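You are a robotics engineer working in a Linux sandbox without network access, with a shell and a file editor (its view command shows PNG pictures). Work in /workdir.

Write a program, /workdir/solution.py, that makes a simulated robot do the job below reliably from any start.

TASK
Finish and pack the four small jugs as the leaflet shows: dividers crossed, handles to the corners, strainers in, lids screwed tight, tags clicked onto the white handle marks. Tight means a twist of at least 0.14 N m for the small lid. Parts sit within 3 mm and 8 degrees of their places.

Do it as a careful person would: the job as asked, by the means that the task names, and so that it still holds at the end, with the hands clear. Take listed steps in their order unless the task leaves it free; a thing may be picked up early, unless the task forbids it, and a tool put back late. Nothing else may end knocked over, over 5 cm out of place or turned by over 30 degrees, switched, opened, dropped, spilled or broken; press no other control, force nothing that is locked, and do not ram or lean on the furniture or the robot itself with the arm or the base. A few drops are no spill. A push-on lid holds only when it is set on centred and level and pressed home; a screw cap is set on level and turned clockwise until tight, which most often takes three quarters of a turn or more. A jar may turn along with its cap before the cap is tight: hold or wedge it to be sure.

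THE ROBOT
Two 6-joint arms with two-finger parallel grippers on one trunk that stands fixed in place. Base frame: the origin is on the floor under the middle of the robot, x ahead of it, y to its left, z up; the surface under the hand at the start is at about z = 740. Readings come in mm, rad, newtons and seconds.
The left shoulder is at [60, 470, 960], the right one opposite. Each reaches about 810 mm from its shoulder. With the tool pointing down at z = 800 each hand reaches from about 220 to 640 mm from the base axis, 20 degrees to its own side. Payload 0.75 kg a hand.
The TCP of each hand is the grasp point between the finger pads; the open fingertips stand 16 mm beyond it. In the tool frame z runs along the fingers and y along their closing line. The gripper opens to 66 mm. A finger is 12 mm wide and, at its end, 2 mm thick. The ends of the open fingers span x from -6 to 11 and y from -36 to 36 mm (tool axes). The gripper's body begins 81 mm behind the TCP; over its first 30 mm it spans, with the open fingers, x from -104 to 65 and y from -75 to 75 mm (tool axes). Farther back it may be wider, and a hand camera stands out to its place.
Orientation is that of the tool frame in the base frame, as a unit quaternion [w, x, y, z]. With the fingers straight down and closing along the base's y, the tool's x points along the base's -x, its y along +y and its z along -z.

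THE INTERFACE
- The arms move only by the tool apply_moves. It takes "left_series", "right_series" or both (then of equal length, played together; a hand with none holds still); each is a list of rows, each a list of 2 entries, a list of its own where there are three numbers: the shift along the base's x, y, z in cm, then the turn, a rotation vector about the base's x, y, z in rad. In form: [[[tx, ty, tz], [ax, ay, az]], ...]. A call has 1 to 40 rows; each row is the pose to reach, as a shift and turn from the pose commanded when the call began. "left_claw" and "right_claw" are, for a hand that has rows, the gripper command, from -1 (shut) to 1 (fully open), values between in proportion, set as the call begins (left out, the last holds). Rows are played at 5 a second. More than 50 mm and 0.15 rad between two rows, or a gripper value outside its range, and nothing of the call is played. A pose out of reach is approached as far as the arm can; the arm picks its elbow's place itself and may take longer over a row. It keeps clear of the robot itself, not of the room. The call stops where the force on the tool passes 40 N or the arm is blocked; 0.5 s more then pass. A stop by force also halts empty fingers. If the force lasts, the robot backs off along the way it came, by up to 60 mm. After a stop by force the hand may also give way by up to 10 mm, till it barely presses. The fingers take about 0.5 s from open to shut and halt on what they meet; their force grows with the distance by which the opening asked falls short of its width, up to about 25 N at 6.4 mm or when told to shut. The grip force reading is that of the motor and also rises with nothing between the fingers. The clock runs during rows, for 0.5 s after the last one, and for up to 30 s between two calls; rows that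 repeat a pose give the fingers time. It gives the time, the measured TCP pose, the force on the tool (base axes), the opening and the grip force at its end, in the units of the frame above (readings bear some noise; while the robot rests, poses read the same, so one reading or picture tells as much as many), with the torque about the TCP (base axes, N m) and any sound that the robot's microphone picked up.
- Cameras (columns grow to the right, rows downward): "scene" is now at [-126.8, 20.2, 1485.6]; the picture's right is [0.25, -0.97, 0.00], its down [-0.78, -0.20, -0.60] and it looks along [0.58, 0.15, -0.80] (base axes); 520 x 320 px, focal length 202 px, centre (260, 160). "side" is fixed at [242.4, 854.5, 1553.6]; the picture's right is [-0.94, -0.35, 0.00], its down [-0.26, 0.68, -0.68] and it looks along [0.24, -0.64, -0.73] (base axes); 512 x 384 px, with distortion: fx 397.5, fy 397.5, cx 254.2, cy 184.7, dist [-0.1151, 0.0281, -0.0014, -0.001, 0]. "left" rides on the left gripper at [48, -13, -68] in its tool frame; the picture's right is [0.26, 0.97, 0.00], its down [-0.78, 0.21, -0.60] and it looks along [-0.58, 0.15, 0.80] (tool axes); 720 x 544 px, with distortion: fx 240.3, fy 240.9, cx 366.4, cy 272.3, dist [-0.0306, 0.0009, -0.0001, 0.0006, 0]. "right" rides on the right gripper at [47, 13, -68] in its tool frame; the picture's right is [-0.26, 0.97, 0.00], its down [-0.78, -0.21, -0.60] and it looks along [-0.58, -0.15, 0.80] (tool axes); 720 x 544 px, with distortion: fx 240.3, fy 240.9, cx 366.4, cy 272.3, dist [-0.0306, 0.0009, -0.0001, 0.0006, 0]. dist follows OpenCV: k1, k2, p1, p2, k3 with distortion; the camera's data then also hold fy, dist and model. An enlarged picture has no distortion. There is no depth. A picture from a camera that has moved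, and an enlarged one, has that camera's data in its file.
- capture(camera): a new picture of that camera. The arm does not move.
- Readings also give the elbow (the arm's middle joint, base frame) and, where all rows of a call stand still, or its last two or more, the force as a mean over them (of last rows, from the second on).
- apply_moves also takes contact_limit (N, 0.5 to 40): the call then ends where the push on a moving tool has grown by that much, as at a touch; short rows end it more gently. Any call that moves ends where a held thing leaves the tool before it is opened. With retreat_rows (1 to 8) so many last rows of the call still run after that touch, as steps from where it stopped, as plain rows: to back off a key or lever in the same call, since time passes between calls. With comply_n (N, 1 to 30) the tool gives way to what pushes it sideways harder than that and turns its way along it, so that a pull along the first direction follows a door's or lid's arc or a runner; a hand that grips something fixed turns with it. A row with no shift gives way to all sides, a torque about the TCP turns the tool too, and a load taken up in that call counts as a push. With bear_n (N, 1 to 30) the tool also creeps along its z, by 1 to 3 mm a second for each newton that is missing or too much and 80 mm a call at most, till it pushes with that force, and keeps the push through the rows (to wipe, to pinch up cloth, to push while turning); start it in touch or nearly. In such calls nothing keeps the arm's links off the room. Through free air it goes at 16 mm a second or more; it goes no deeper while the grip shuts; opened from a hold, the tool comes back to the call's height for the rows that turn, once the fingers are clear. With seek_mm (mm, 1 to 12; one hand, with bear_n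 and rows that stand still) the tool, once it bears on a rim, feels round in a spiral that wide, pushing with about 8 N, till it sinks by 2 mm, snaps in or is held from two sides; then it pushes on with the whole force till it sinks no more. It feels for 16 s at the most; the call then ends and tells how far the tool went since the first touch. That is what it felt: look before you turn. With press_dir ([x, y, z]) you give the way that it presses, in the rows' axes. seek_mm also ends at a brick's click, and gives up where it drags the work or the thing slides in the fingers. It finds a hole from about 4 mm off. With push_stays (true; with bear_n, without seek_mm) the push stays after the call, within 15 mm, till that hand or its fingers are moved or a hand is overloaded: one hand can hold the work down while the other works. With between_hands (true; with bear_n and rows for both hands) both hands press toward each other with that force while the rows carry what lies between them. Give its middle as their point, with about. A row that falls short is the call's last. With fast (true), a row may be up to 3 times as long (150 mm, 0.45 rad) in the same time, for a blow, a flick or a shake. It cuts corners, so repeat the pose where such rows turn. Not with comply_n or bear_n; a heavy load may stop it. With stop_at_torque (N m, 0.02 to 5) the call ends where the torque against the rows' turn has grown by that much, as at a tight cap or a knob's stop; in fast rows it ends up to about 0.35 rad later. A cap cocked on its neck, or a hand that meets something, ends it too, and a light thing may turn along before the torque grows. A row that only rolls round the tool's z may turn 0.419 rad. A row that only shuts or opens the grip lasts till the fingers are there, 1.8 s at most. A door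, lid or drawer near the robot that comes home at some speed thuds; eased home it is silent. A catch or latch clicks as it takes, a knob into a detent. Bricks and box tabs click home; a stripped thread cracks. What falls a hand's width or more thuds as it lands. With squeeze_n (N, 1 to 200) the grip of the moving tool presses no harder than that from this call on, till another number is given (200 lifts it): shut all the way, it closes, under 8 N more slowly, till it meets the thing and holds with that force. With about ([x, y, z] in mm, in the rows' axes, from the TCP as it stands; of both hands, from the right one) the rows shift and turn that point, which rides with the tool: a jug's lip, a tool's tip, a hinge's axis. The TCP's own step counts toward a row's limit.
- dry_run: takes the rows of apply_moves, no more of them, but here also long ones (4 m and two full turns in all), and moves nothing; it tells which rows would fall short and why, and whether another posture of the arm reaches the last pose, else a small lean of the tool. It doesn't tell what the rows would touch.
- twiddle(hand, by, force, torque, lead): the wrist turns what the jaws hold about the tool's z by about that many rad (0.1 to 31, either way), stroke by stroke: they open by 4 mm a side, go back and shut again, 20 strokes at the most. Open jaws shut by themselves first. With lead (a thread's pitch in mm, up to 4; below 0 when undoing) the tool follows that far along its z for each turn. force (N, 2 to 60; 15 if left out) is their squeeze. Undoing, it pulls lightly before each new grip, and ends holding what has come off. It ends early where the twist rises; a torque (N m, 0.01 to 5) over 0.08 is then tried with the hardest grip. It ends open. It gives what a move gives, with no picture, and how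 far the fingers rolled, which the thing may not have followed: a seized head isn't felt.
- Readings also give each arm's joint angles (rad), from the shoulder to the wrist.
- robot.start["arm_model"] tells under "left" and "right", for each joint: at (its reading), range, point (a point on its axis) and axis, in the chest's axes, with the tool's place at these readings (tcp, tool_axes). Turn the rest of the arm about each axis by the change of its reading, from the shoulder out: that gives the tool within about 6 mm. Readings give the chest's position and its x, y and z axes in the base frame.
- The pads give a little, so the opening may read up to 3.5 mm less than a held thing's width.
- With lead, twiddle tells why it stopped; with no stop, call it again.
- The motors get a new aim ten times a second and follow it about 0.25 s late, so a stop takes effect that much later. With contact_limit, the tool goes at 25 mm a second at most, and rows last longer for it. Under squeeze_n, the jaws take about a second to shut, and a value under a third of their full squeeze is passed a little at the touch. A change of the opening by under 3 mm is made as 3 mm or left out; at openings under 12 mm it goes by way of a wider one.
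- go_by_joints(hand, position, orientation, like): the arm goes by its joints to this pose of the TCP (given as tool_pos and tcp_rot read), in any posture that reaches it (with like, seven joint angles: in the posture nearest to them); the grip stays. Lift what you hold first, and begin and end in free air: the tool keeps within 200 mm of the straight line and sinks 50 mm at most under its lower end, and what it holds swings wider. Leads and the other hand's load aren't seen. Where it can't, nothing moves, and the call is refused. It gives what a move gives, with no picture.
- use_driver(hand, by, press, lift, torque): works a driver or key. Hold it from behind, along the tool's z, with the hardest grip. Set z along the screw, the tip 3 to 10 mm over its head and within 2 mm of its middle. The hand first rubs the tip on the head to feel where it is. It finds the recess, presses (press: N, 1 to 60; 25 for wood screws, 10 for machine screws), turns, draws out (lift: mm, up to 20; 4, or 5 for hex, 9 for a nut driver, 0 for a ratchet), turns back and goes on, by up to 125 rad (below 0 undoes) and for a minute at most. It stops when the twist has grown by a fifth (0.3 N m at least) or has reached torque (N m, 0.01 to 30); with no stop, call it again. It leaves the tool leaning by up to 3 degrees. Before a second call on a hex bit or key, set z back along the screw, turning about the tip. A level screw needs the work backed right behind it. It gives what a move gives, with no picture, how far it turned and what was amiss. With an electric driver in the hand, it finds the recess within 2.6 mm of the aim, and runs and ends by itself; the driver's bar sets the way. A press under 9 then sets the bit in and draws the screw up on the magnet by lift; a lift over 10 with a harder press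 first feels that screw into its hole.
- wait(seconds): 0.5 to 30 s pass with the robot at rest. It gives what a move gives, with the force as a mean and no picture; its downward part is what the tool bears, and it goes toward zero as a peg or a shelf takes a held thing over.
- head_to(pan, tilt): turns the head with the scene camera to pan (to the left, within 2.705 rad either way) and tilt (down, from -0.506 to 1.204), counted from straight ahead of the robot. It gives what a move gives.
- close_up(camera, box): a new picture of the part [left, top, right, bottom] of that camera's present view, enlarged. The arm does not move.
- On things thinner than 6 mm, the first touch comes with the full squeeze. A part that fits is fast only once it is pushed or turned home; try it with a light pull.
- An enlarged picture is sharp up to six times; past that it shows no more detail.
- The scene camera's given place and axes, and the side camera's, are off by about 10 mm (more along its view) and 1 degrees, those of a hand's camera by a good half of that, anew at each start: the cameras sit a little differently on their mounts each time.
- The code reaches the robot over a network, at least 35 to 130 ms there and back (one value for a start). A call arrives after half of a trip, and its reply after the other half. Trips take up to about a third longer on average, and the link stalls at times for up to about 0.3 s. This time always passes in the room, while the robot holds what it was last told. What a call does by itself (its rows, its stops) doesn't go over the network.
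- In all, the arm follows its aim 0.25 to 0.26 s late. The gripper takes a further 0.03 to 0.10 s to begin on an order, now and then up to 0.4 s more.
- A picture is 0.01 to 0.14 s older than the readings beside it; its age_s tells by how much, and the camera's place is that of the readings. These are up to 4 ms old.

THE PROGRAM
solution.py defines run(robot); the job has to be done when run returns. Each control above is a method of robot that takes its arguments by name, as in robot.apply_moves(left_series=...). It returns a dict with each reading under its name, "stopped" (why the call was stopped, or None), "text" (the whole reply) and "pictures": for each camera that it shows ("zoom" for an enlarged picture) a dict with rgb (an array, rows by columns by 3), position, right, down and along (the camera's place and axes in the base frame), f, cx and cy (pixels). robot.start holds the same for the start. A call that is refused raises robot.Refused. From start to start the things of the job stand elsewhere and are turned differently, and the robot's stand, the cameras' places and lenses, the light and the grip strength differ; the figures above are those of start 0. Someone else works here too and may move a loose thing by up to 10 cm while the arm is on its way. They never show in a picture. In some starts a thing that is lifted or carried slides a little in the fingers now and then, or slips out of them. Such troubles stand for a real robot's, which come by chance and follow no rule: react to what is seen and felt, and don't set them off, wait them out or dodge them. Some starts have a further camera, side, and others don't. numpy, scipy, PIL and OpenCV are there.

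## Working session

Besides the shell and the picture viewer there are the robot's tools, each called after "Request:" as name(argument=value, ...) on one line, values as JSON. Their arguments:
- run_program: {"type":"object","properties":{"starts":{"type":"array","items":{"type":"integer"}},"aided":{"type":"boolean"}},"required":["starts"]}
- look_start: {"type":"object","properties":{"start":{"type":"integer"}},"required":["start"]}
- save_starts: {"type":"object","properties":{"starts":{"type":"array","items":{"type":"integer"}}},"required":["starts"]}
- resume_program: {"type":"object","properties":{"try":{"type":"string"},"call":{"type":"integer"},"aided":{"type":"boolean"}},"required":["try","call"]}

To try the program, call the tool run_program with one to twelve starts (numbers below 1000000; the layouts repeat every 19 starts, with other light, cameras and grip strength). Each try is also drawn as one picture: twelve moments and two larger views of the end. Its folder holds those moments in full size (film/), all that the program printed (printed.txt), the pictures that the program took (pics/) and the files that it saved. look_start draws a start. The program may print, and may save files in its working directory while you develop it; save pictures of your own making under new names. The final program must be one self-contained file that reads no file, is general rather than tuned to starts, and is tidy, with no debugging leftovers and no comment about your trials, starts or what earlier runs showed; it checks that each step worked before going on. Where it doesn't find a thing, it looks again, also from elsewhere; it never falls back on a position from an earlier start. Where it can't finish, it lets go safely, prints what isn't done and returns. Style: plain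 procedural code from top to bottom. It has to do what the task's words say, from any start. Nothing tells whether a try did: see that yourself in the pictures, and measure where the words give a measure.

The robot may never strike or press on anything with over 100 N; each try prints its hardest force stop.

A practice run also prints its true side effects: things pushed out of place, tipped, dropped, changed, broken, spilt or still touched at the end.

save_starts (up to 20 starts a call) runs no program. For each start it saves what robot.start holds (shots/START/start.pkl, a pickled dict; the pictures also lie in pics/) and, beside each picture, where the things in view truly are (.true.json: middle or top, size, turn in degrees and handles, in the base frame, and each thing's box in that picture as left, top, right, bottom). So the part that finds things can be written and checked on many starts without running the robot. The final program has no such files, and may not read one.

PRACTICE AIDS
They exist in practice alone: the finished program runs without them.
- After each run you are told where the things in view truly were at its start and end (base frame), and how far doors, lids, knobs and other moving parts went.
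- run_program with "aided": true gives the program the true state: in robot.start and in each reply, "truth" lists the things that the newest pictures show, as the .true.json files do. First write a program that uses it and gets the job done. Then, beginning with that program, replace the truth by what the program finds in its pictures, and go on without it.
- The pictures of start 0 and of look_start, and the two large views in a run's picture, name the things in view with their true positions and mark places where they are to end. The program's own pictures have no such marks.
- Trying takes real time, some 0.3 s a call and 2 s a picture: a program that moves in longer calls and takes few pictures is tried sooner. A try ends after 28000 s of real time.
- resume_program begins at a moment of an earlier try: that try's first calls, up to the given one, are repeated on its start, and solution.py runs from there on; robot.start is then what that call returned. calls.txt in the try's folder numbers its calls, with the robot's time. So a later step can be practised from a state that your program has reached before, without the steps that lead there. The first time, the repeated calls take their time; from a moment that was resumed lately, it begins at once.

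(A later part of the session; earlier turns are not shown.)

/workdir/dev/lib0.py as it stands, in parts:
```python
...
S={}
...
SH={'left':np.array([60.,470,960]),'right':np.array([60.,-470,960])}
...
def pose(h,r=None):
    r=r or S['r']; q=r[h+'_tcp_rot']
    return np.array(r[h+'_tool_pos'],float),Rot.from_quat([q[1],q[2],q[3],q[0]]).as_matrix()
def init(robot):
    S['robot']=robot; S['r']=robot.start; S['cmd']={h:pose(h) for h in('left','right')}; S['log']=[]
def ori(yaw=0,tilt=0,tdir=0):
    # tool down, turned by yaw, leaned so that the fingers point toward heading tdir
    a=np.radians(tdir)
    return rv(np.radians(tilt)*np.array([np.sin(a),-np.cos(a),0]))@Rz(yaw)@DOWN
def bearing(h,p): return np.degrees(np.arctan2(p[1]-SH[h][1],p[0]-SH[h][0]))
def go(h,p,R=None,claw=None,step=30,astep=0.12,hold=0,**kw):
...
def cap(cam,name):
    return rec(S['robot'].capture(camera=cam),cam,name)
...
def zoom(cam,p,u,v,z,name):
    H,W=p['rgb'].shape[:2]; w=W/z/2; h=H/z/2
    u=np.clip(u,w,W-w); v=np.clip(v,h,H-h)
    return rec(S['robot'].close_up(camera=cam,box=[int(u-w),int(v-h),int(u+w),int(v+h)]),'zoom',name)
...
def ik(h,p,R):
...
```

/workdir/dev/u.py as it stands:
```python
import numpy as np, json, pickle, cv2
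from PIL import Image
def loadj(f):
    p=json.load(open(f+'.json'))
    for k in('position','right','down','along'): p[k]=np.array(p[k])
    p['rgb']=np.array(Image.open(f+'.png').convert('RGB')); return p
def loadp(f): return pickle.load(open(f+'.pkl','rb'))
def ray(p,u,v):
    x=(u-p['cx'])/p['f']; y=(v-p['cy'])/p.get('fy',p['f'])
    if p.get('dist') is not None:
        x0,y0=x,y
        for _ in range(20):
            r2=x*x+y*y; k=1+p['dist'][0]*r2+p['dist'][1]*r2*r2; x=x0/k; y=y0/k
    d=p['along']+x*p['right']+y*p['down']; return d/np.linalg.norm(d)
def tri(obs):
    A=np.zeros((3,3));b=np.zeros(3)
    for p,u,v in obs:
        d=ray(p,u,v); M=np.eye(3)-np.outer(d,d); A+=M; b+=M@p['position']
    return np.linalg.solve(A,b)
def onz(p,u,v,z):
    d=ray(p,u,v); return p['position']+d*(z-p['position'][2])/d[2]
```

```bash
cd /workdir
cat > dev/sfm.py <<'E'
import sys,glob; sys.path.insert(0,'dev')
from u import *
from scipy.spatial.transform import Rotation as Rot
from scipy.optimize import least_squares
from scipy.sparse import lil_matrix
run=sys.argv[1]
fs=sorted(glob.glob(run+'/left*.pkl'))+sorted(glob.glob(run+'/right*.pkl'))
P=[pickle.load(open(f,'rb')) for f in fs]
masks={}
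for h in('left','right'):
    st=np.array([cv2.GaussianBlur(p['rgb'],(5,5),0).max(2) for p in P if p['name'].startswith(h)])
    m=(np.percentile(st,88,axis=0)<95).astype(np.uint8)
    m[:200]=0
    masks[h]=255*(1-cv2.dilate(m,np.ones((15,15),np.uint8)))
cv2.imwrite('/tmp/mask.png',np.hstack(list(masks.values())))
sift=cv2.SIFT_create(1500,contrastThreshold=0.015)
for p in P:
    g=cv2.cvtColor(p['rgb'],cv2.COLOR_RGB2GRAY)
    k,d=sift.detectAndCompute(g,masks[p['name'][:-2]])
    uv=np.array([x.pt for x in k])-0.25+0.5
    K=np.array([[p['f'],0,p['cx']],[0,p['fy'],p['cy']],[0,0,1]])
    p['xy']=cv2.undistortPoints(uv[:,None],K,p['dist'])[:,0]; p['d']=np.sqrt(d/d.sum(1,keepdims=True)); p['sz']=np.array([x.size for x in k])
    p['R']=Rot.from_matrix(np.c_[p['right'],p['down'],p['along']]).as_matrix()
par={}
def find(a):
    while par.setdefault(a,a)!=a: a=par[a]
    return a
for i,a in enumerate(P):
    for j in range(i):
        b=P[j]; s=a['d']@b['d'].T; o=np.argpartition(-s,2,axis=1)[:,:2]; v=np.take_along_axis(s,o,1)
        sw=v[:,0]<v[:,1]; o[sw]=o[sw,::-1]; v[sw]=v[sw,::-1]
        ok=np.where((1-v[:,0])<0.6*(1-v[:,1]))[0]
        if len(ok)<15: continue
        da=np.c_[a['xy'][ok],np.ones(len(ok))]@a['R'].T; db=np.c_[b['xy'][o[ok,0]],np.ones(len(ok))]@b['R'].T
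        E,m=cv2.findEssentialMat(a['xy'][ok],b['xy'][o[ok,0]],np.eye(3),cv2.RANSAC,0.99,0.8/240)
        if m is None or m.sum()<15: continue
        for k in ok[m[:,0]>0]: par[find((i,k))]=find((j,o[k,0]))
tr={}
for a in list(par): tr.setdefault(find(a),[]).append(a)
ci=[];pi=[];xy=[];X=[];sz=[]
for t in tr.values():
    if len(t)<3 or len({a[0] for a in t})<len(t): continue
    A=np.zeros((3,3));b=np.zeros(3)
    for i,k in t:
        d=P[i]['R']@np.r_[P[i]['xy'][k],1]; d/=np.linalg.norm(d); M=np.eye(3)-np.outer(d,d); A+=M; b+=M@P[i]['position']
    if np.linalg.eigvalsh(A)[0]<0.01: continue
    x=np.linalg.solve(A,b)
    if min((x-P[i]['position'])@P[i]['along'] for i,k in t)<60: continue
    for i,k in t: ci.append(i);pi.append(len(X));xy.append(P[i]['xy'][k]); sz.append(P[i]['sz'][k])
    X.append(x)
ci,pi,xy,X,sz=map(np.array,(ci,pi,xy,X,sz)); print(len(X),len(ci),np.bincount(ci))
R=np.array([p['R'] for p in P]); C=np.array([p['position'] for p in P]); R0=R.copy(); C0=C.copy(); n=len(P)
import scipy.sparse as sp
for it in range(40):
    d=X[pi]-C[ci]; c=np.einsum('nij,ni->nj',R[ci],d); e=(c[:,:2]/c[:,2:]-xy)*240
    Jp=np.zeros((len(ci),2,3)); Jp[:,0,0]=Jp[:,1,1]=240/c[:,2]; Jp[:,:,2]=-240*c[:,:2]/c[:,2:]**2
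    JX=np.einsum('nak,nik->nai',Jp,R[ci]); Jw=np.cross(JX,d[:,None,:])
    sg=max(0.5,20*0.7**it); en=np.linalg.norm(e,axis=1)/np.maximum(1,sz/5); w=np.sqrt(1/(1+(en/sg)**2)**2)*(c[:,2]>30)/np.maximum(1,sz/5)/sg
    Jc=np.concatenate([-JX,Jw],2)*w[:,None,None]; JX=JX*w[:,None,None]; ew=e*w[:,None]
    V=np.zeros((len(X),3,3)); np.add.at(V,pi,np.einsum('nai,naj->nij',JX,JX)); V+=np.eye(3)*1e-4; Vi=np.linalg.inv(V)
    gx=np.zeros((len(X),3)); np.add.at(gx,pi,np.einsum('nai,na->ni',JX,ew))
    U=np.zeros((n,6,6)); np.add.at(U,ci,np.einsum('nai,naj->nij',Jc,Jc)); gc=np.zeros((n,6)); np.add.at(gc,ci,np.einsum('nai,na->ni',Jc,ew))
    pr=np.array([1/20**2]*3+[1/0.2**2]*3); U+=np.diag(pr); gc+=pr*np.c_[C-C0,Rot.from_matrix(R@R0.transpose(0,2,1)).as_rotvec()]
    W=np.zeros((n,6,len(X),3)); W[ci,:,pi,:]=np.einsum('nai,naj->nij',Jc,JX); W=W.reshape(6*n,-1,3)
    Y=np.einsum('api,pij->apj',W,Vi); Sm=sp.block_diag(list(U)).toarray()-Y.reshape(6*n,-1)@W.reshape(6*n,-1).T
    dc=-np.linalg.solve(Sm,gc.ravel()-Y.reshape(6*n,-1)@gx.ravel())
    dx=-np.einsum('pij,pj->pi',Vi,gx+np.einsum('api,a->pi',W,dc)); dc=dc.reshape(n,6)
    C+=dc[:,:3]; R=Rot.from_rotvec(dc[:,3:]).as_matrix()@R; X+=dx
print('median err',np.median(en),'inl',np.bincount(ci[en<1]))
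pickle.dump(dict(C=C,R=R,C0=C0,R0=R0,X=X,names=[p['name'] for p in P],states=[p['state'] for p in P],inl=np.bincount(ci[en<1],minlength=n)),open(run+'/sfm.pk','wb'))
np.set_printoptions(suppress=True,linewidth=200)
for i in range(0,n,3): print(P[i]['name'],(C[i]-C0[i]).round(1),np.degrees(Rot.from_matrix(R[i]@R0[i].T).as_rotvec()).round(2))
E
time python3 dev/sfm.py runs/005_start3
```

```text
1441 8211 [195 146 131 192 271 276 129 293  60  55 272 269 147 103  92 132 122 138
 116  51  35 106 343 339 194 209  62 262 139 137 113  46  81  96 158 161
  93 127 109   4 114  97 171  23  70  77 130 134  79 169  57 157 155 153
 187 107  50  69 111  97]
median err 0.19772384814161845 inl [179 130 119 175 239 248 122 254  48  49 247 245 108  92  75  98 104 123
  97  41  29  95 296 297 162 168  48 238 117 119 104  41  70  84 139 152
  64 108  99   2  90  79 139  19  51  65 111 112  55 139  41 133 139 130
 160  88  36  42  69  64]
left00 [-7.  -0.4 -6.6] [ 3.05 -0.29 -1.61]
left03 [ 2.2 -0.9 -1.5] [ 2.36 -1.43 -1.08]
left06 [-1.3  3.7  2.1] [ 3.33 -0.39 -1.85]
left09 [-9.9 -0.2 -2.9] [ 2.93 -0.09 -2.08]
left12 [-1.   2.9 -2.2] [ 4.55  1.06 -1.66]
left15 [ 0.5 -1.3 -5.1] [ 2.94 -1.72 -1.62]
left18 [ 3.6 -2.2  0.4] [ 2.08 -1.95 -2.46]
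left21 [-0.5  1.  -4.4] [ 3.43 -0.53 -1.37]
left24 [-3.5  2.6 -3.3] [ 4.3   0.92 -2.02]
left27 [ 5.6 -2.2  0. ] [ 3.42 -1.08 -1.88]
left30 [-5.3 -0.5 -3. ] [ 2.74 -0.3  -2.14]
left33 [ 1.9 -6.1 -2. ] [ 2.07 -2.23 -1.74]
right00 [-1.1  7.8  3. ] [-1.03 -1.27  2.38]
right03 [2.1 3.7 1.8] [-3.38 -2.04  4.42]
right06 [1.6 1.6 4.6] [-0.08 -1.91  2.45]
right09 [3.5 2.3 0.5] [-1.71 -1.07  1.51]
right12 [-1.4  5.7  6.3] [ 0.14 -1.78  2.59]
right15 [1.4 0.4 2.5] [-0.39 -1.85  2.33]
right18 [0.7 2.1 4.2] [-0.03 -1.85  2.53]
right21 [-1.1 -1.4  0.3] [-1.15 -1.68  1.82]
real	2m29.724s
user	4m10.635s
sys	0m1.489s
```

```bash
cd /workdir; (OMP_NUM_THREADS=1 OPENBLAS_NUM_THREADS=1 python3 dev/sfm.py runs/005_start8 > /tmp/sfm8.txt 2>&1 &) ; cat > dev/kin.py <<'E'
import sys; sys.path.insert(0,'dev')
from u import *
from scipy.spatial.transform import Rotation as Rot
from scipy.optimize import least_squares
np.set_printoptions(suppress=True,linewidth=200,precision=2)
def rv(v): return Rot.from_rotvec(v).as_matrix()
def canon(h,q):
    q=np.array(q)[[0,1,3,4,5,6]]
    return q*[-1,1,1,-1,1,-1] if h=='left' else q
def fk(h,q):
    # returns joint points, axes, tcp, R
    o=np.array([60.,470 if h=='left' else -470,960]); R1=rv([0,0,q[0]]); R2=R1@rv([0,q[1],0]); e=o+R2@[60,0,300]
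    R3=R2@rv([0,q[2],0]); w=e+R3@[0,0,300]; R4=R3@rv([0,0,q[3]]); R5=R4@rv([0,q[4],0]); R6=R5@rv([0,0,q[5]])
    return np.array([o,o,e,w,w,w]),np.array([R1[:,2],R2[:,1],R3[:,1],R4[:,2],R5[:,1],R6[:,2]]),w+200*R6[:,2],R6
def grav(h,q):
    pt,ax,t,R=fk(h,q); g=np.array([0,0,-9.81e-3])
    ms=[(0.8,pt[1]*0.3+pt[2]*0.7,1),(0.32,pt[2]*0.6+pt[3]*0.4,2),(0.41,pt[2]*0.2+pt[3]*0.8,3),(0.115,pt[3]+45*R[:,2],4),(0.6,pt[3]+R@[-15,0,110],5)]
    return np.array([sum(ax[j]@np.cross(c-pt[j],m*g) for m,c,l in ms if l>=j) for j in range(6)])
if __name__=='__main__':
    D=pickle.load(open(sys.argv[1]+'/sfm.pk','rb')); n=len(D['names'])
    H=[x[:-2] for x in D['names']]; Q=np.array([canon(h,s[h+'_joint angles']) for h,s in zip(H,D['states'])])
    E=[]
    for i in range(n):
        s=D['states'][i]; h=H[i]; _,_,t,R=fk(h,Q[i]); q=s[h+'_tcp_rot']; Rr=Rot.from_quat([*q[1:],q[0]]).as_matrix()
        E.append(np.r_[t-s[h+'_tool_pos'],np.degrees(Rot.from_matrix(R@Rr.T).as_rotvec()),R.T@(D['C0'][i]-t),np.degrees(Rot.from_matrix(R.T@D['R0'][i]).as_rotvec())])
    E=np.array(E); print('fk check',E[:36].mean(0),E[:36].std(0),E[36:].mean(0),E[36:].std(0),sep='\n')
    T=np.array([grav(h,q) for h,q in zip(H,Q)]); F=[fk(h,q) for h,q in zip(H,Q)]
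    good=D['inl']>35
    for feats in (['off'],['off','tau'],['off','tau','sg'],['off','tau','sg','base'],['off','tau','sg','sc'],['off','tau','sg','sin']):
        nf=sum(2 if f=='sin' else 1 for f in feats); m=6+6*nf
        def res(x,full=False):
            out=[]
            for i in range(n):
                a=x[7:7+m] if H[i]=='left' else x[7+m:]
                dq=np.zeros(6); k=6; base=np.zeros(6)
                for f in feats:
                    if f=='off': dq+=a[k:k+6]
                    if f=='tau': dq+=a[k:k+6]*T[i]
                    if f=='sg': dq+=a[k:k+6]*np.tanh(T[i]/0.03)
                    if f=='sc': dq+=a[k:k+6]*(Q[i]-Q[:36].mean(0) if i<36 else Q[i]-Q[36:].mean(0))
                    if f=='sin': dq+=a[k:k+6]*np.sin(Q[i])+a[k+6:k+12]*np.cos(Q[i]); k+=6
                    if f=='base': base=a[k:k+6]
                    k+=6
                pt,_,t,R=fk(H[i],Q[i]+np.radians(dq)); t0,R0=F[i][2:]
                Rb=rv(np.radians(base[3:])); t=pt[0]+base[:3]+Rb@(t-pt[0]); R=Rb@R
                c=t+R@(R0.T@(D['C0'][i]-t0)+a[:3]); Rc=R@rv(np.radians(a[3:6]))@R0.T@D['R0'][i]
                G=rv(np.radians(x[3:6])); cm=(1+x[6]/100)*G@(D['C'][i]-[400,100,1000])+[400,100,1000]+x[:3]
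                out.append(np.r_[cm-c,np.degrees(Rot.from_matrix(G@D['R'][i]@Rc.T).as_rotvec())])
            out=np.array(out)
            if full: return out
            return np.r_[(out[good]*[1,1,1,4,4,4]).ravel(),x[7:]*0.15]
        s=least_squares(res,np.zeros(7+2*m),loss='soft_l1',max_nfev=15); o=res(s.x,True)
        print(feats,'rms',o[good].std(0)); print(s.x[:7]); print(np.c_[s.x[7:7+m].reshape(-1,6),s.x[7+m:].reshape(-1,6)])
        if feats==['off','tau','sg']: pickle.dump((o,Q,T,good),open('/tmp/res.pk','wb'))
E
time python3 dev/kin.py runs/005_start3
```

```text
fk check
[  0.28  -0.15  -0.4    0.03   0.02  -0.05  48.05 -12.29 -67.74 -31.21 -24.05  72.43]
[0.29 0.31 0.28 0.06 0.06 0.07 0.43 0.56 0.36 0.06 0.06 0.06]
[  0.35   0.28  -0.37  -0.01   0.03   0.04  48.4   12.96 -68.58 -25.7  -33.48 100.85]
[0.26 0.24 0.4  0.07 0.07 0.06 0.41 0.46 0.33 0.08 0.09 0.08]
['off'] rms [0.83 0.61 1.   0.09 0.15 0.06]
[ 5.71  3.83 -4.42 -0.51 -1.12  0.02  0.1 ]
[[ 2.41  5.17  5.04 -0.46  0.6  -1.45 -2.66 -3.32 -2.42 -0.31 -0.12 -0.13]
 [-0.84  0.06  0.32  2.82 -1.13  2.27  1.47  0.78 -0.69 -3.27 -1.22  0.18]]
['off', 'tau'] rms [0.83 0.58 0.91 0.09 0.16 0.05]
[ 5.78  4.16 -4.65 -0.5  -1.11  0.04  0.04]
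[[ 2.35  5.18  5.42 -0.46  0.58 -1.42 -2.73 -3.33 -2.6  -0.33 -0.12 -0.01]
 [-0.81  0.01  0.24  2.82 -1.11  2.25  1.51  1.18 -2.29 -3.28 -1.13  0.09]
 [-0.    0.    0.03  0.26  0.06 -0.03 -0.   -0.05  0.44  0.   -0.93  2.31]]
['off', 'tau', 'sg'] rms [0.83 0.59 0.91 0.08 0.16 0.05]
[ 5.76  4.18 -4.52 -0.51 -1.11  0.04  0.03]
[[ 2.38  5.18  5.37 -0.46  0.59 -1.42 -2.7  -3.3  -2.53 -0.33 -0.12  0.01]
 [-0.81  0.    0.13  2.82 -1.07  2.25  1.51  0.58 -1.22 -3.29 -0.9   0.07]
 [ 0.    0.    0.02  0.51  0.09  0.49 -0.   -0.04  0.47 -0.13 -0.83  0.33]
 [ 0.    0.    0.13 -0.05 -0.04 -0.02  0.    0.58 -1.22  0.03 -0.21  0.12]]
['off', 'tau', 'sg', 'base'] rms [0.67 0.5  0.94 0.06 0.14 0.05]
[ 6.08  2.46 -5.57 -0.58 -0.84  0.05 -0.16]
[[ 2.38  5.3   5.26 -0.47  0.58 -1.31 -2.54 -3.36 -2.8  -0.42 -0.19  0.78]
 [-0.38 -0.12  0.06  2.85 -1.04  2.19  0.59  0.24 -0.75 -3.19 -1.17 -1.03]
 [-0.   -0.    0.06  0.11 -0.08  0.38  0.   -0.01  0.34 -0.17 -0.88  0.29]
 [ 0.   -0.12  0.06 -0.   -0.01 -0.01  0.    0.24 -0.75  0.06  0.07  0.08]
 [-0.13 -2.65 -0.22  0.03  0.51 -0.38  0.13  2.65  0.22 -0.18  0.19  0.59]]
['off', 'tau', 'sg', 'sc'] rms [0.71 0.55 0.88 0.08 0.15 0.07]
[ 6.48  4.19 -4.51 -0.53 -1.17  0.13  0.36]
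[[ 2.43  4.97  5.83 -0.46  0.54 -1.54 -2.23 -3.35 -2.75 -0.38 -0.15  0.24]
 [-0.71 -0.21 -0.11  2.83 -1.    2.39  1.39  0.44 -1.36 -3.36 -1.14 -0.35]
 [-0.    0.08  0.09  1.03  0.41  0.41  0.    0.02  0.51 -0.25 -1.67  0.71]
 [ 0.   -0.21 -0.11 -0.04 -0.   -0.02  0.    0.44 -1.36  0.05  0.22  0.17]
 [ 0.19 -0.01  0.48  0.36  0.45 -0.   -0.18 -0.    0.47 -0.09  0.03 -0.05]]
['off', 'tau', 'sg', 'sin'] rms [0.69 0.55 0.87 0.08 0.15 0.07]
[ 6.43  4.24 -4.22 -0.53 -1.17  0.13  0.37]
[[ 2.42  4.99  5.8  -0.46  0.53 -1.47 -2.24 -3.31 -2.88 -0.38 -0.16  0.3 ]
 [-0.73 -0.29 -0.04  3.54 -1.47  2.44  0.62  0.69 -1.75 -3.7  -0.63 -0.34]
 [ 0.    0.07  0.12  0.99  0.38  0.71  0.   -0.04  0.59 -0.29 -1.64  0.67]
 [-0.   -0.29 -0.04 -0.03 -0.01 -0.02 -0.    0.69 -1.75  0.07  0.2   0.21]
 [ 0.17  0.1  -0.15  0.35  0.62 -0.01  0.38  0.26  0.5  -0.07 -0.43 -0.04]
 [ 0.14  0.18 -0.54 -0.72 -0.31 -0.16  0.74 -0.25 -0.48  0.34 -0.19 -0.06]]
real	1m2.545s
user	1m4.634s
sys	0m0.119s
```

```bash
cd /workdir; cat > dev/kin2.py <<'E'
import sys; sys.path.insert(0,'dev')
from kin import *
exec(open('dev/lib0.py').read().split('def ik')[1].join(['SH={"left":np.array([60.,470,960]),"right":np.array([60.,-470,960])}\ndef ik','']))
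for run in sys.argv[1:]:
    D=pickle.load(open(run+'/sfm.pk','rb')); n=len(D['names'])
    H=[x[:-2] for x in D['names']]; Q=np.array([canon(h,s[h+'_joint angles']) for h,s in zip(H,D['states'])])
    TP=np.array([s[h+'_tool_pos'] for h,s in zip(H,D['states'])]); TR=np.array([Rot.from_quat(np.roll(s[h+'_tcp_rot'],-1)).as_matrix() for h,s in zip(H,D['states'])])
    rel=np.einsum('nij,ni->nj',TR,D['C0']-TP); rr=Rot.from_matrix(TR.transpose(0,2,1)@D['R0'])
    mount={}
    for h,sl in(('left',slice(0,36)),('right',slice(36,60))):
        m=rr[sl].mean(); print(h,rel[sl].mean(0),rel[sl].std(0),np.degrees(m.as_rotvec()),np.degrees((rr[sl]*m.inv()).as_rotvec()).std(0)); mount[h]=(rel[sl].mean(0),m.as_matrix())
    Q2=[]
    for i in range(n):
        R=D['R0'][i]@mount[H[i]][1].T; Q2.append(ik(H[i],D['C0'][i]-R@mount[H[i]][0],R))
    Q2=np.array(Q2); print('dq',np.degrees(Q2-Q).std(0))
    dirs=np.sign(np.diff(Q,axis=0,prepend=Q[:1]))
    good=D['inl']>35
    fr=[]
    for i in range(n):
        pt,ax,t,R=fk(H[i],Q[i]); s=D['states'][i]; F=np.array(s[H[i]+'_ft_force']); M=np.array(s[H[i]+'_moment'])
        fr.append([ax[j]@(M+np.cross(t-pt[j],F)/1000) for j in range(6)])
    fr=np.array(fr); T=np.array([grav(h,q) for h,q in zip(H,Q)])
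    if run==sys.argv[1]: print(fr[:12]); print(dirs[:12])
    for name,QQ,feats in (('Q',Q,[]),('Q2',Q2,[]),('Q2 fr',Q2,[fr]),('Q2 T',Q2,[T]),('Q2 fr T',Q2,[fr,T])):
        m=12+6*len(feats)
        def res(x,full=False):
            out=[]
            for i in range(n):
                a=x[7:7+m] if H[i]=='left' else x[7+m:]
                dq=a[6:12]+sum(a[12+6*k:18+6*k]*f[i] for k,f in enumerate(feats))
                pt,_,t,R=fk(H[i],QQ[i]+np.radians(dq))
                c=t+R@(mount[H[i]][0]+a[:3]); Rc=R@rv(np.radians(a[3:6]))@mount[H[i]][1]
                G=rv(np.radians(x[3:6])); cm=(1+x[6]/100)*G@(D['C'][i]-[400,100,1000])+[400,100,1000]+x[:3]
                out.append(np.r_[cm-c,np.degrees(Rot.from_matrix(G@D['R'][i]@Rc.T).as_rotvec())])
            out=np.array(out)
            if full: return out
            return np.r_[(out[good]*[1,1,1,4,4,4]).ravel(),x[7:]*0.15]
        s=least_squares(res,np.zeros(7+2*m),loss='soft_l1',f_scale=0.5,max_nfev=10); o=res(s.x,True)
        print(name,'rms',o[good].std(0),'mad',1.48*np.median(abs(o[good]),0)); print(np.c_[s.x[7:7+m].reshape(-1,6),s.x[7+m:].reshape(-1,6)])
E
OMP_NUM_THREADS=1 python3 dev/kin2.py runs/005_start3 runs/005_start8
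```

```text
left [ 47.9  -12.22 -67.3 ] [0.41 0.34 0.27] [-31.18 -24.03  72.49] [0.07 0.06 0.04]
right [ 47.96  12.93 -68.17] [0.37 0.38 0.26] [-25.67 -33.42 100.82] [0.08 0.05 0.05]
dq [0.06 0.09 0.16 0.06 0.11 0.08]
[[ 0.19  1.87  3.33 -0.08  2.53 -0.01]
 [ 0.21 -0.18 -1.04  0.05 -0.84 -0.03]
 [ 0.57  0.5   2.37  0.3   1.27  0.06]
 [ 0.18  1.61  3.03  0.01  2.1  -0.  ]
 [ 0.12  0.14 -1.44  0.06 -1.05  0.  ]
 [-0.45 -0.85 -0.64 -0.15  0.02 -0.  ]
 [-0.04 -0.16 -2.12  0.12 -1.45 -0.  ]
 [ 0.55  0.43  2.19 -0.12  1.45 -0.04]
 [-0.85  0.98  2.99  0.17  2.48  0.01]
 [-0.08  0.06 -2.27 -0.13 -1.68 -0.01]
 [ 0.8   0.91  2.89 -0.16  2.61  0.  ]
 [ 0.58  0.72  2.23 -0.16  2.04 -0.02]]
[[ 0.  0.  0.  0.  0.  0.]
 [-1. -1.  1.  1.  1.  1.]
 [ 1. -1.  1. -1. -1. -1.]
 [-1.  1. -1. -1.  1.  1.]
 [ 1. -1.  1. -1. -1.  1.]
 [-1. -1. -1. -1.  1.  0.]
 [-1. -1.  1.  1.  1. -1.]
 [-1.  1. -1.  1. -1.  1.]
 [-1.  1. -1. -1.  1. -1.]
 [ 1. -1.  1.  1.  1. -1.]
 [-1.  1. -1.  1.  1.  1.]
 [-1. -1. -1.  1.  1.  1.]]
Q rms [0.84 0.62 1.1  0.09 0.16 0.09] mad [0.44 0.41 0.7  0.08 0.11 0.07]
[[ 2.14  4.62  3.59 -0.48  0.59 -1.73 -3.21 -3.05 -3.15 -0.29 -0.31  0.87]
 [-0.7  -0.04  0.32  2.82 -1.1   2.51  1.46  0.81 -0.93 -3.25 -0.94 -0.95]]
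Q2 rms [2.74 1.46 1.38 0.15 0.17 0.15] mad [2.13 1.29 1.07 0.08 0.11 0.06]
[[ 0.64  1.91  0.04 -0.47  0.53 -0.49 -0.3  -0.37 -0.28 -0.06 -0.31  0.09]
 [-1.15  0.12  0.31  2.93 -0.99  1.23  1.35 -0.18 -0.45 -2.81 -0.4  -0.15]]
Q2 fr rms [1.04 0.89 0.94 0.1  0.17 0.09] mad [1.06 0.68 0.58 0.08 0.09 0.06]
[[ 3.23  5.44  3.64 -0.47  0.6  -2.08 -2.36 -2.07 -2.25 -0.2  -0.28  0.7 ]
 [-0.93 -0.01  0.27  2.82 -1.1   3.02  1.48  0.61 -0.93 -3.25 -0.72 -0.5 ]
 [-0.01 -0.01  0.   -0.13 -0.    0.17 -0.06 -0.01  0.01 -0.21 -0.03 -0.02]]
Q2 T rms [1.08 0.88 0.96 0.19 0.18 0.09] mad [0.87 0.57 0.78 0.08 0.1  0.05]
[[ 3.33  5.48  3.87 -0.49  0.62 -2.18 -2.39 -2.   -2.51  0.07 -0.37  0.57]
 [-1.04 -0.11  0.54  2.85 -1.    2.98  1.39  0.63 -1.04 -2.92 -0.87 -0.57]
 [-0.    0.01 -0.09 -0.19 -0.09  0.12 -0.   -0.    0.04 -0.88  0.62  0.69]]
Q2 fr T rms [1.03 0.67 0.86 0.1  0.17 0.07] mad [0.58 0.47 0.38 0.07 0.1  0.06]
[[ 2.23  4.37  3.58 -0.5   0.59 -1.63 -2.44 -2.01 -2.38 -0.34  0.04  0.66]
 [-0.9  -0.07  0.55  2.89 -1.    2.41  1.55  0.65 -1.39 -3.46 -1.09 -0.49]
 [ 0.05 -0.01 -0.   -0.08 -0.01  0.17 -0.    0.03  0.01  0.13 -0.02 -0.05]
 [-0.    0.01 -0.09 -0.04 -0.19  0.21 -0.   -0.03  0.2  -0.21 -0.11  0.79]]Traceback (most recent call last):
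  File "/workdir/dev/kin2.py", line 5, in <module>
    D=pickle.load(open(run+'/sfm.pk','rb')); n=len(D['names'])
                  ~~~~^^^^^^^^^^^^^^^^^^^^
FileNotFoundError: [Errno 2] No such file or directory: 'runs/005_start8/sfm.pk'
```

```bash
cd /workdir
cat >> dev/lib0.py <<'E'
def fk(h,q):
    R2=rv([0,0,q[0]])@rv([0,q[1],0]); R3=R2@rv([0,q[2],0]); R6=R3@rv([0,0,q[3]])@rv([0,q[4],0])@rv([0,0,q[5]])
    return SH[h]+R2@[60,0,300]+R3@[0,0,300]+200*R6[:,2],R6
def canon(h,q):
    q=np.array(q)[[0,1,3,4,5,6]]
    return q*[-1,1,1,-1,1,-1] if h=='left' else q
E
cat > dev/e1.py <<'E'
def run(robot):
    import io,contextlib
    init(robot); rng=np.random.default_rng(1); L=[]
    def note(h,kind):
        r=S['r']; L.append(dict(h=h,kind=kind,cmd=ik(h,*S['cmd'][h]),q=canon(h,r[h+'_joint angles']),pose=pose(h),F=r[h+'_ft_force'],M=r[h+'_moment'],t=r['t']))
    t0=time.time()
    with contextlib.redirect_stdout(io.StringIO()):
      go('right',[230,-400,1070])
      for h,ps in [('left',[[400,260,1000],[510,160,980],[330,0,900],[380,560,1020]]),('right',[[330,-50,900],[500,-200,930]])]:
        if h=='right': go('left',[230,450,1100],ori(0))
        for k,p in enumerate(ps):
            R=ori(bearing(h,p)+20,10 if k!=1 else 20,bearing(h,p))
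            go(h,np.array(p)*[1,1,0]+[-30,0,1020],R)
            if k==0:
                Rq=Rot.from_matrix(R).as_quat()
                S['r']=robot.go_by_joints(hand=h,position=list(p),orientation=list(np.roll(Rq,1))); S['cmd'][h]=(np.array(p,float),R); note(h,'gbj')
            go(h,p,R); note(h,'big')
            q0=ik(h,p,R); q=q0.copy(); d=np.ones(6)
            for i in range(40):
                d=np.where(rng.random(6)<0.2,-d,d); d=np.where(abs(q-q0)>0.04,-np.sign(q-q0),d)
                q=q+d*np.radians(rng.choice([0.15,0.4,1.0]))*rng.uniform(0.5,1.5,6)
                go(h,*fk(h,q),hold=int(rng.choice([0,0,3]))); note(h,'small')
                if i%20==19: S['r']=robot.wait(seconds=5); note(h,'wait')
            go(h,S['cmd'][h][0]*[1,1,0]+[-30,0,1020])
    pickle.dump(L,open('L.pkl','wb')); print(time.time()-t0)
E
cat dev/lib0.py dev/e1.py > solution.py
```

```text
(no output)
```

Request:
run_program(starts=[5,10])

```text
start 5: the program ran to its end; ended at 345 s after 274 calls; force stops 0; side effects: none; picture: runs/006_start5/film.png
truly, at the start (base frame, mm): 
truly, at the end (base frame, mm): 
93.49662637710571

start 10: the program ran to its end; ended at 353 s after 274 calls; force stops 0; side effects: none; picture: runs/006_start10/film.png
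truly, at the start (base frame, mm): 
truly, at the end (base frame, mm): 
93.70488238334656
```

```bash
cd /workdir; cat > dev/fr.py <<'E'
import sys; sys.path.insert(0,'dev')
from kin import *
import matplotlib; matplotlib.use('Agg'); import matplotlib.pyplot as plt
fig,ax=plt.subplots(6,2,figsize=(15,10))
for c,run in enumerate(['runs/006_start5','runs/006_start10']):
    L=pickle.load(open(run+'/L.pkl','rb'))
    C=np.degrees([l['cmd'] for l in L]); Q=np.degrees([l['q'] for l in L]); dq=np.diff(C,axis=0,prepend=C[:1])
    for j in range(6):
        ax[j,c].scatter(range(len(L)),(Q-C)[:,j],c=np.where(dq[:,j]>0.001,'r',np.where(dq[:,j]<-0.001,'b','k')),s=8); ax[j,c].plot((Q-C)[:,j],lw=.3); ax[j,c].grid()
plt.tight_layout(); plt.savefig('/tmp/m.png',dpi=90)
E
python3 dev/fr.py
```

```text
Traceback (most recent call last):
  File "/workdir/dev/fr.py", line 3, in <module>
    import matplotlib; matplotlib.use('Agg'); import matplotlib.pyplot as plt
    ^^^^^^^^^^^^^^^^^
ModuleNotFoundError: No module named 'matplotlib'
```

```bash
cd /workdir; pip list 2>/dev/null | head -30; cat > dev/fr.py <<'E'
import sys; sys.path.insert(0,'dev')
from kin import *
im=np.full((6*150,1500,3),255,np.uint8)
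for c,run in enumerate(['runs/006_start5','runs/006_start10']):
    L=pickle.load(open(run+'/L.pkl','rb'))
    C=np.degrees([l['cmd'] for l in L]); Q=np.degrees([l['q'] for l in L]); dq=np.diff(C,axis=0,prepend=C[:1])
    for j in range(6):
        for g in(-1,0,1): cv2.line(im,(c*750,j*150+75-g*50),(c*750+740,j*150+75-g*50),(0,0,0) if g==0 else (200,200,200))
        for i in range(len(L)):
            col=(0,0,255) if dq[i,j]>.001 else (255,0,0) if dq[i,j]<-.001 else (0,160,0)
            cv2.circle(im,(int(c*750+i*2.75),int(j*150+75-50*(Q-C)[i,j])),2,col,-1)
cv2.imwrite('/tmp/m.png',im)
E
python3 dev/fr.py
```

```text
(no output)
```

View /tmp/m.png

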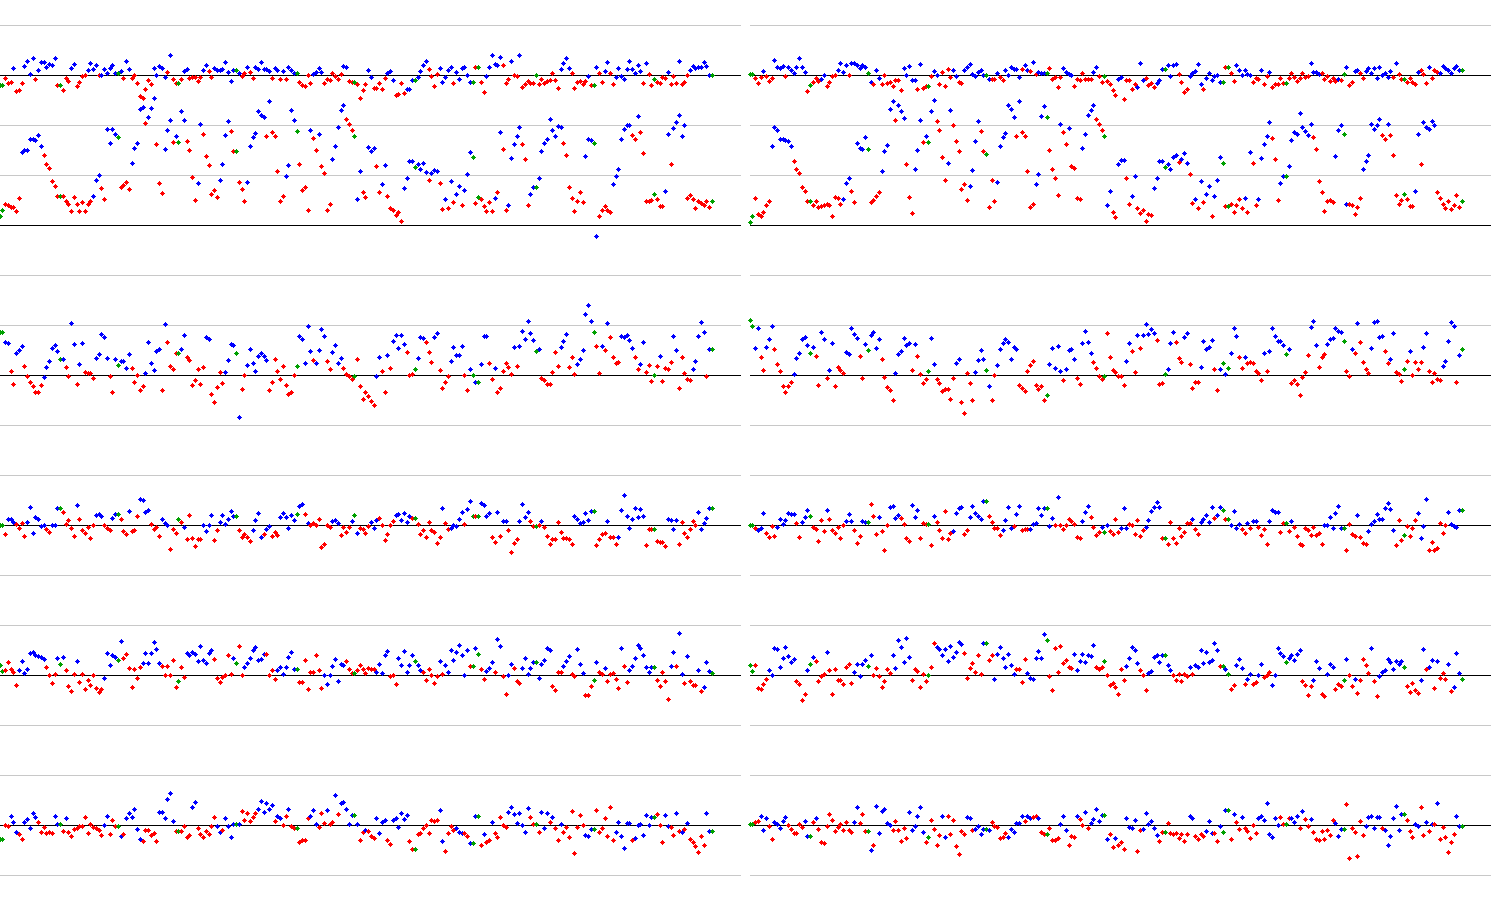

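```bash
cd /workdir; cat > dev/fr2.py <<'E'
import sys; sys.path.insert(0,'dev')
from kin import *
L=pickle.load(open('runs/006_start10/L.pkl','rb'))
C=np.degrees([l['cmd'] for l in L]); Q=np.degrees([l['q'] for l in L])
for i in range(1,26): 
    l=L[i]; pt,ax,t,R=fk(l['h'],l['q']); F=np.array(l['F']); M=np.array(l['M'])
    print(l['kind'][0],round(l['t']-L[i-1]['t'],1),C[i]-C[i-1],Q[i]-C[i],np.array([ax[j]@(M+np.cross(t-pt[j],F)/1000) for j in range(6)]),M)
T=np.array([grav(l['h'],l['q']) for l in L])
for k in range(0,len(L),43): print(T[k+10],np.percentile((Q-C)[k:k+43,1:3],[5,95],axis=0).T.ravel())
E
python3 dev/fr2.py; cat /tmp/sfm8.txt | head -3
```

```text
b 0.8 [0. 0. 0. 0. 0. 0.] [ 0.02  0.17  0.97 -0.    0.07  0.  ] [ 0.11  0.49  2.39  0.09  1.57 -0.02] [0.16 0.14 0.03]
s 1.4 [ 0.14  0.16 -0.08  0.19  0.16  0.12] [-0.06  0.53  0.53 -0.07  0.2   0.05] [-0.53  0.27  1.04 -0.33  0.74 -0.  ] [ 0.03  0.21 -0.01]
s 0.9 [ 0.5   0.31 -0.39 -0.59  0.58  0.49] [-0.16  0.21  0.92 -0.11 -0.27  0.08] [ 0.04  0.34  2.26  0.08  1.24 -0.  ] [-0.05 -0.19  0.01]
s 0.8 [ 0.51  0.45  0.57 -0.22  0.41 -0.38] [-0.04  0.17  0.36 -0.07 -0.28  0.17] [ 0.17 -0.65 -0.17  0.06  0.06  0.02] [-0.12 -0.13 -0.02]
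s 0.8 [-0.4   0.5   0.26 -0.53  0.47 -0.51] [ 0.08  0.24  0.1   0.23 -0.18 -0.11] [-0.07 -0.58  0.03  0.06  0.13  0.  ] [-0.03 -0.24  0.01]
s 1.4 [ 0.97  0.77 -0.51  1.15  1.22 -1.34] [-0.04  0.38  0.55 -0.17 -0.09  0.13] [-0.23  0.29  1.87 -0.16  0.99 -0.  ] [-0.14 -0.13  0.  ]
s 0.9 [ 0.21  0.14 -0.16  0.08 -0.18  0.21] [-0.13  0.47  0.71 -0.25  0.09 -0.02] [ 0.28  0.46  2.6   0.06  1.42 -0.03] [-0.14 -0.13  0.03]
s 1.4 [ 0.56 -1.33 -0.66  0.88 -0.82  1.19] [-0.06  1.57  0.97 -0.03 -0.01 -0.3 ] [ 0.12  1.57  0.71 -0.04 -0.16 -0.03] [0.   0.17 0.02]
s 0.8 [-0.35 -0.49  0.46  0.37 -0.55 -0.45] [ 0.29  1.95  0.51 -0.24  0.54  0.04] [0.17 1.75 1.09 0.01 0.01 0.01] [ 0.    0.17 -0.02]
s 0.9 [-0.09 -0.11  0.19 -0.18 -0.09 -0.13] [ 0.15  1.89  0.21 -0.06  0.52  0.  ] [-0.08  0.55 -0.72 -0.09 -0.63 -0.01] [0.04 0.18 0.01]
s 0.8 [-0.38 -0.35  0.24 -0.28 -0.31 -0.33] [ 0.12  1.72  0.08  0.11  0.14 -0.07] [-0.17  0.11 -1.99  0.03 -1.28  0.04] [ 0.16  0.13 -0.03]
s 0.8 [-1.42 -1.19  1.   -0.58 -0.99 -0.71] [ 0.17  1.71 -0.23  0.    0.33  0.07] [-0.18 -0.32 -2.83  0.03 -1.68  0.07] [ 0.14  0.09 -0.06]
s 1.1 [ 1.46 -0.9   0.8  -1.35 -0.62 -1.23] [-0.04  1.69 -0.34  0.09  0.55  0.15] [ 0.08 -0.28 -2.97  0.   -1.76  0.01] [ 0.07  0.16 -0.02]
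s 0.9 [-0.18 -0.15  0.12 -0.13 -0.22  0.11] [ 0.14  1.67 -0.23  0.22  0.37 -0.01] [-0.13 -0.12 -2.7  -0.05 -1.67  0.02] [ 0.1   0.12 -0.02]
s 0.8 [-0.52 -0.99  1.47 -0.79 -1.25  0.94] [ 0.08  1.58 -0.16  0.2   0.24 -0.09] [ 0.15  0.04 -2.28  0.13 -1.41  0.02] [ 0.18  0.12 -0.01]
s 1.4 [-0.17  0.2  -0.17 -0.13 -0.19  0.08] [ 0.02  1.27  0.01  0.22  0.32 -0.17] [ 0.14  0.3  -1.1   0.1  -0.75  0.02] [ 0.12  0.13 -0.02]
s 0.9 [-0.19  0.17 -0.2   0.18  0.17  0.12] [ 0.16  1.1   0.33  0.03 -0.14 -0.17] [ 0.35 -0.2  -2.09  0.18 -1.17  0.01] [ 0.14  0.14 -0.01]
s 0.8 [-0.17  0.08 -0.1   0.18  0.16  0.1 ] [ 0.32  1.02  0.43 -0.26 -0.18  0.01] [ 0.02  0.33 -0.03  0.11 -0.29  0.05] [ 0.   -0.16 -0.03]
s 0.8 [-0.22  0.27 -0.28 -0.41  0.38  0.58] [ 0.14  0.75  0.71  0.04 -0.51 -0.05] [ 0.04  0.41  0.2   0.09 -0.21  0.03] [-0.05 -0.19 -0.01]
s 1.0 [-0.13  0.09 -0.16 -0.11  0.11 -0.12] [ 0.04  0.66  0.76  0.16 -0.39  0.06] [0.05 0.68 0.86 0.12 0.12 0.06] [-0.06 -0.18 -0.05]
s 1.4 [ 0.66  0.89 -0.52 -0.58 -0.72 -0.91] [-0.33  0.46  0.59  0.28  0.1  -0.22] [0.16 0.37 1.39 0.13 0.91 0.01] [ 0.11  0.14 -0.01]
w 5.6 [0. 0. 0. 0. 0. 0.] [-0.21  0.46  0.42  0.17  0.21 -0.22] [-0.28  0.07  1.21 -0.01  0.77  0.02] [ 0.07 -0.07  0.  ]
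s 0.8 [ 0.22  0.19 -0.13  0.09 -0.13  0.13] [-0.15  0.39  0.55 -0.04  0.34  0.05] [-0.11 -0.34  1.18  0.04  1.05  0.02] [ 0.11  0.06 -0.01]
s 0.9 [ 0.14  0.09  0.17  0.17  0.08 -0.2 ] [-0.06  0.47  0.38 -0.1   0.26  0.13] [-0.02  0.33  1.54 -0.04  0.89 -0.02] [-0.05  0.03  0.01]
s 0.8 [0.59 0.46 0.58 0.34 0.5  0.23] [-0.13  0.36 -0.2  -0.32 -0.12 -0.09] [-0.19 -1.09 -1.36 -0.2  -0.5  -0.04] [-0.1  -0.07  0.04]
[ 0.    5.13  3.5  -0.04  0.16 -0.  ] [ 0.17  1.74 -0.23  0.96]
[ 0.    7.33  3.66 -0.03  0.26 -0.01] [ 0.49  2.38 -0.51  0.73]
[ 0.    7.9   3.58 -0.05  0.24 -0.  ] [ 0.41  2.38 -0.39  0.65]
[ 0.    3.45  3.54 -0.03  0.16 -0.  ] [ 0.17  1.39 -0.21  0.84]
[ 0.    7.17  3.27 -0.01  0.16 -0.  ] [ 0.28  2.   -0.17  0.94]
[ 0.    6.92  3.43 -0.04  0.25 -0.  ] [ 0.34  2.04 -0.12  1.04]
1428 8346 [202 202 108 132 146 150  87 163 111  57 192 199  70 178 179 154  66  72
 130  35 127 155 220 225 149 198  70 191 209 195 131 116 115  94 153 150
 115 158 121   9 101 107 199  49 116 105 160 131 105 206  88 211 190 171Traceback (most recent call last):
  File "/workdir/dev/fr2.py", line 9, in <module>
    for k in range(0,len(L),43): print(T[k+10],np.percentile((Q-C)[k:k+43,1:3],[5,95],axis=0).T.ravel())
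                                       ~^^^^^^
IndexError: index 268 is out of bounds for axis 0 with size 260
```

```bash
cd /workdir
cat > dev/e1.py <<'E'
def run(robot):
    import io,contextlib
    init(robot)
    with contextlib.redirect_stdout(io.StringIO()):
        go('right',[230,-400,1070])
        for h,p,R in [('left',[480,260,900],ori(0,0,0)),('right',[470,60,950],ori(60,20,60))]:
            if h=='right': go('left',[480,260,1000]); go('left',[230,450,1100],ori(0))
            go(h,[p[0],p[1],1000],R)
            if h=='left': go(h,[480,200,900])
            else: go(h,[440,130,960],ori(60,45,60))
            for c in(1,0.2,-0.6,-1):
                go(h,S['cmd'][h][0],claw=c,hold=3); p=cap(h,f'{h}_{c}'); zoom(h,p,366,270,3,f'{h}_{c}z')
            go(h,S['cmd'][h][0],claw=1,hold=3)
    h='right'
    def show(k): print(k,np.degrees(canon(h,S['r'][h+'_joint angles'])).round(2),S['r'][h+'_tool_pos'],S['r'][h+'_ft_force'])
    for i in range(5): S['r']=robot.wait(seconds=0.5); show('w')
    for i in range(5): S['r']=robot.apply_moves(right_series=[[[0,0,0],[0,0,0]]]); show('z')
    for i in range(3): S['r']=robot.apply_moves(left_series=[[[0,0,0.5],[0,0,0]]]); show('o')
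    for i in range(3): print(robot.capture(camera=h)['pictures'][h]['position'])
E
cat dev/lib0.py dev/e1.py > solution.py
```

```text
(no output)
```

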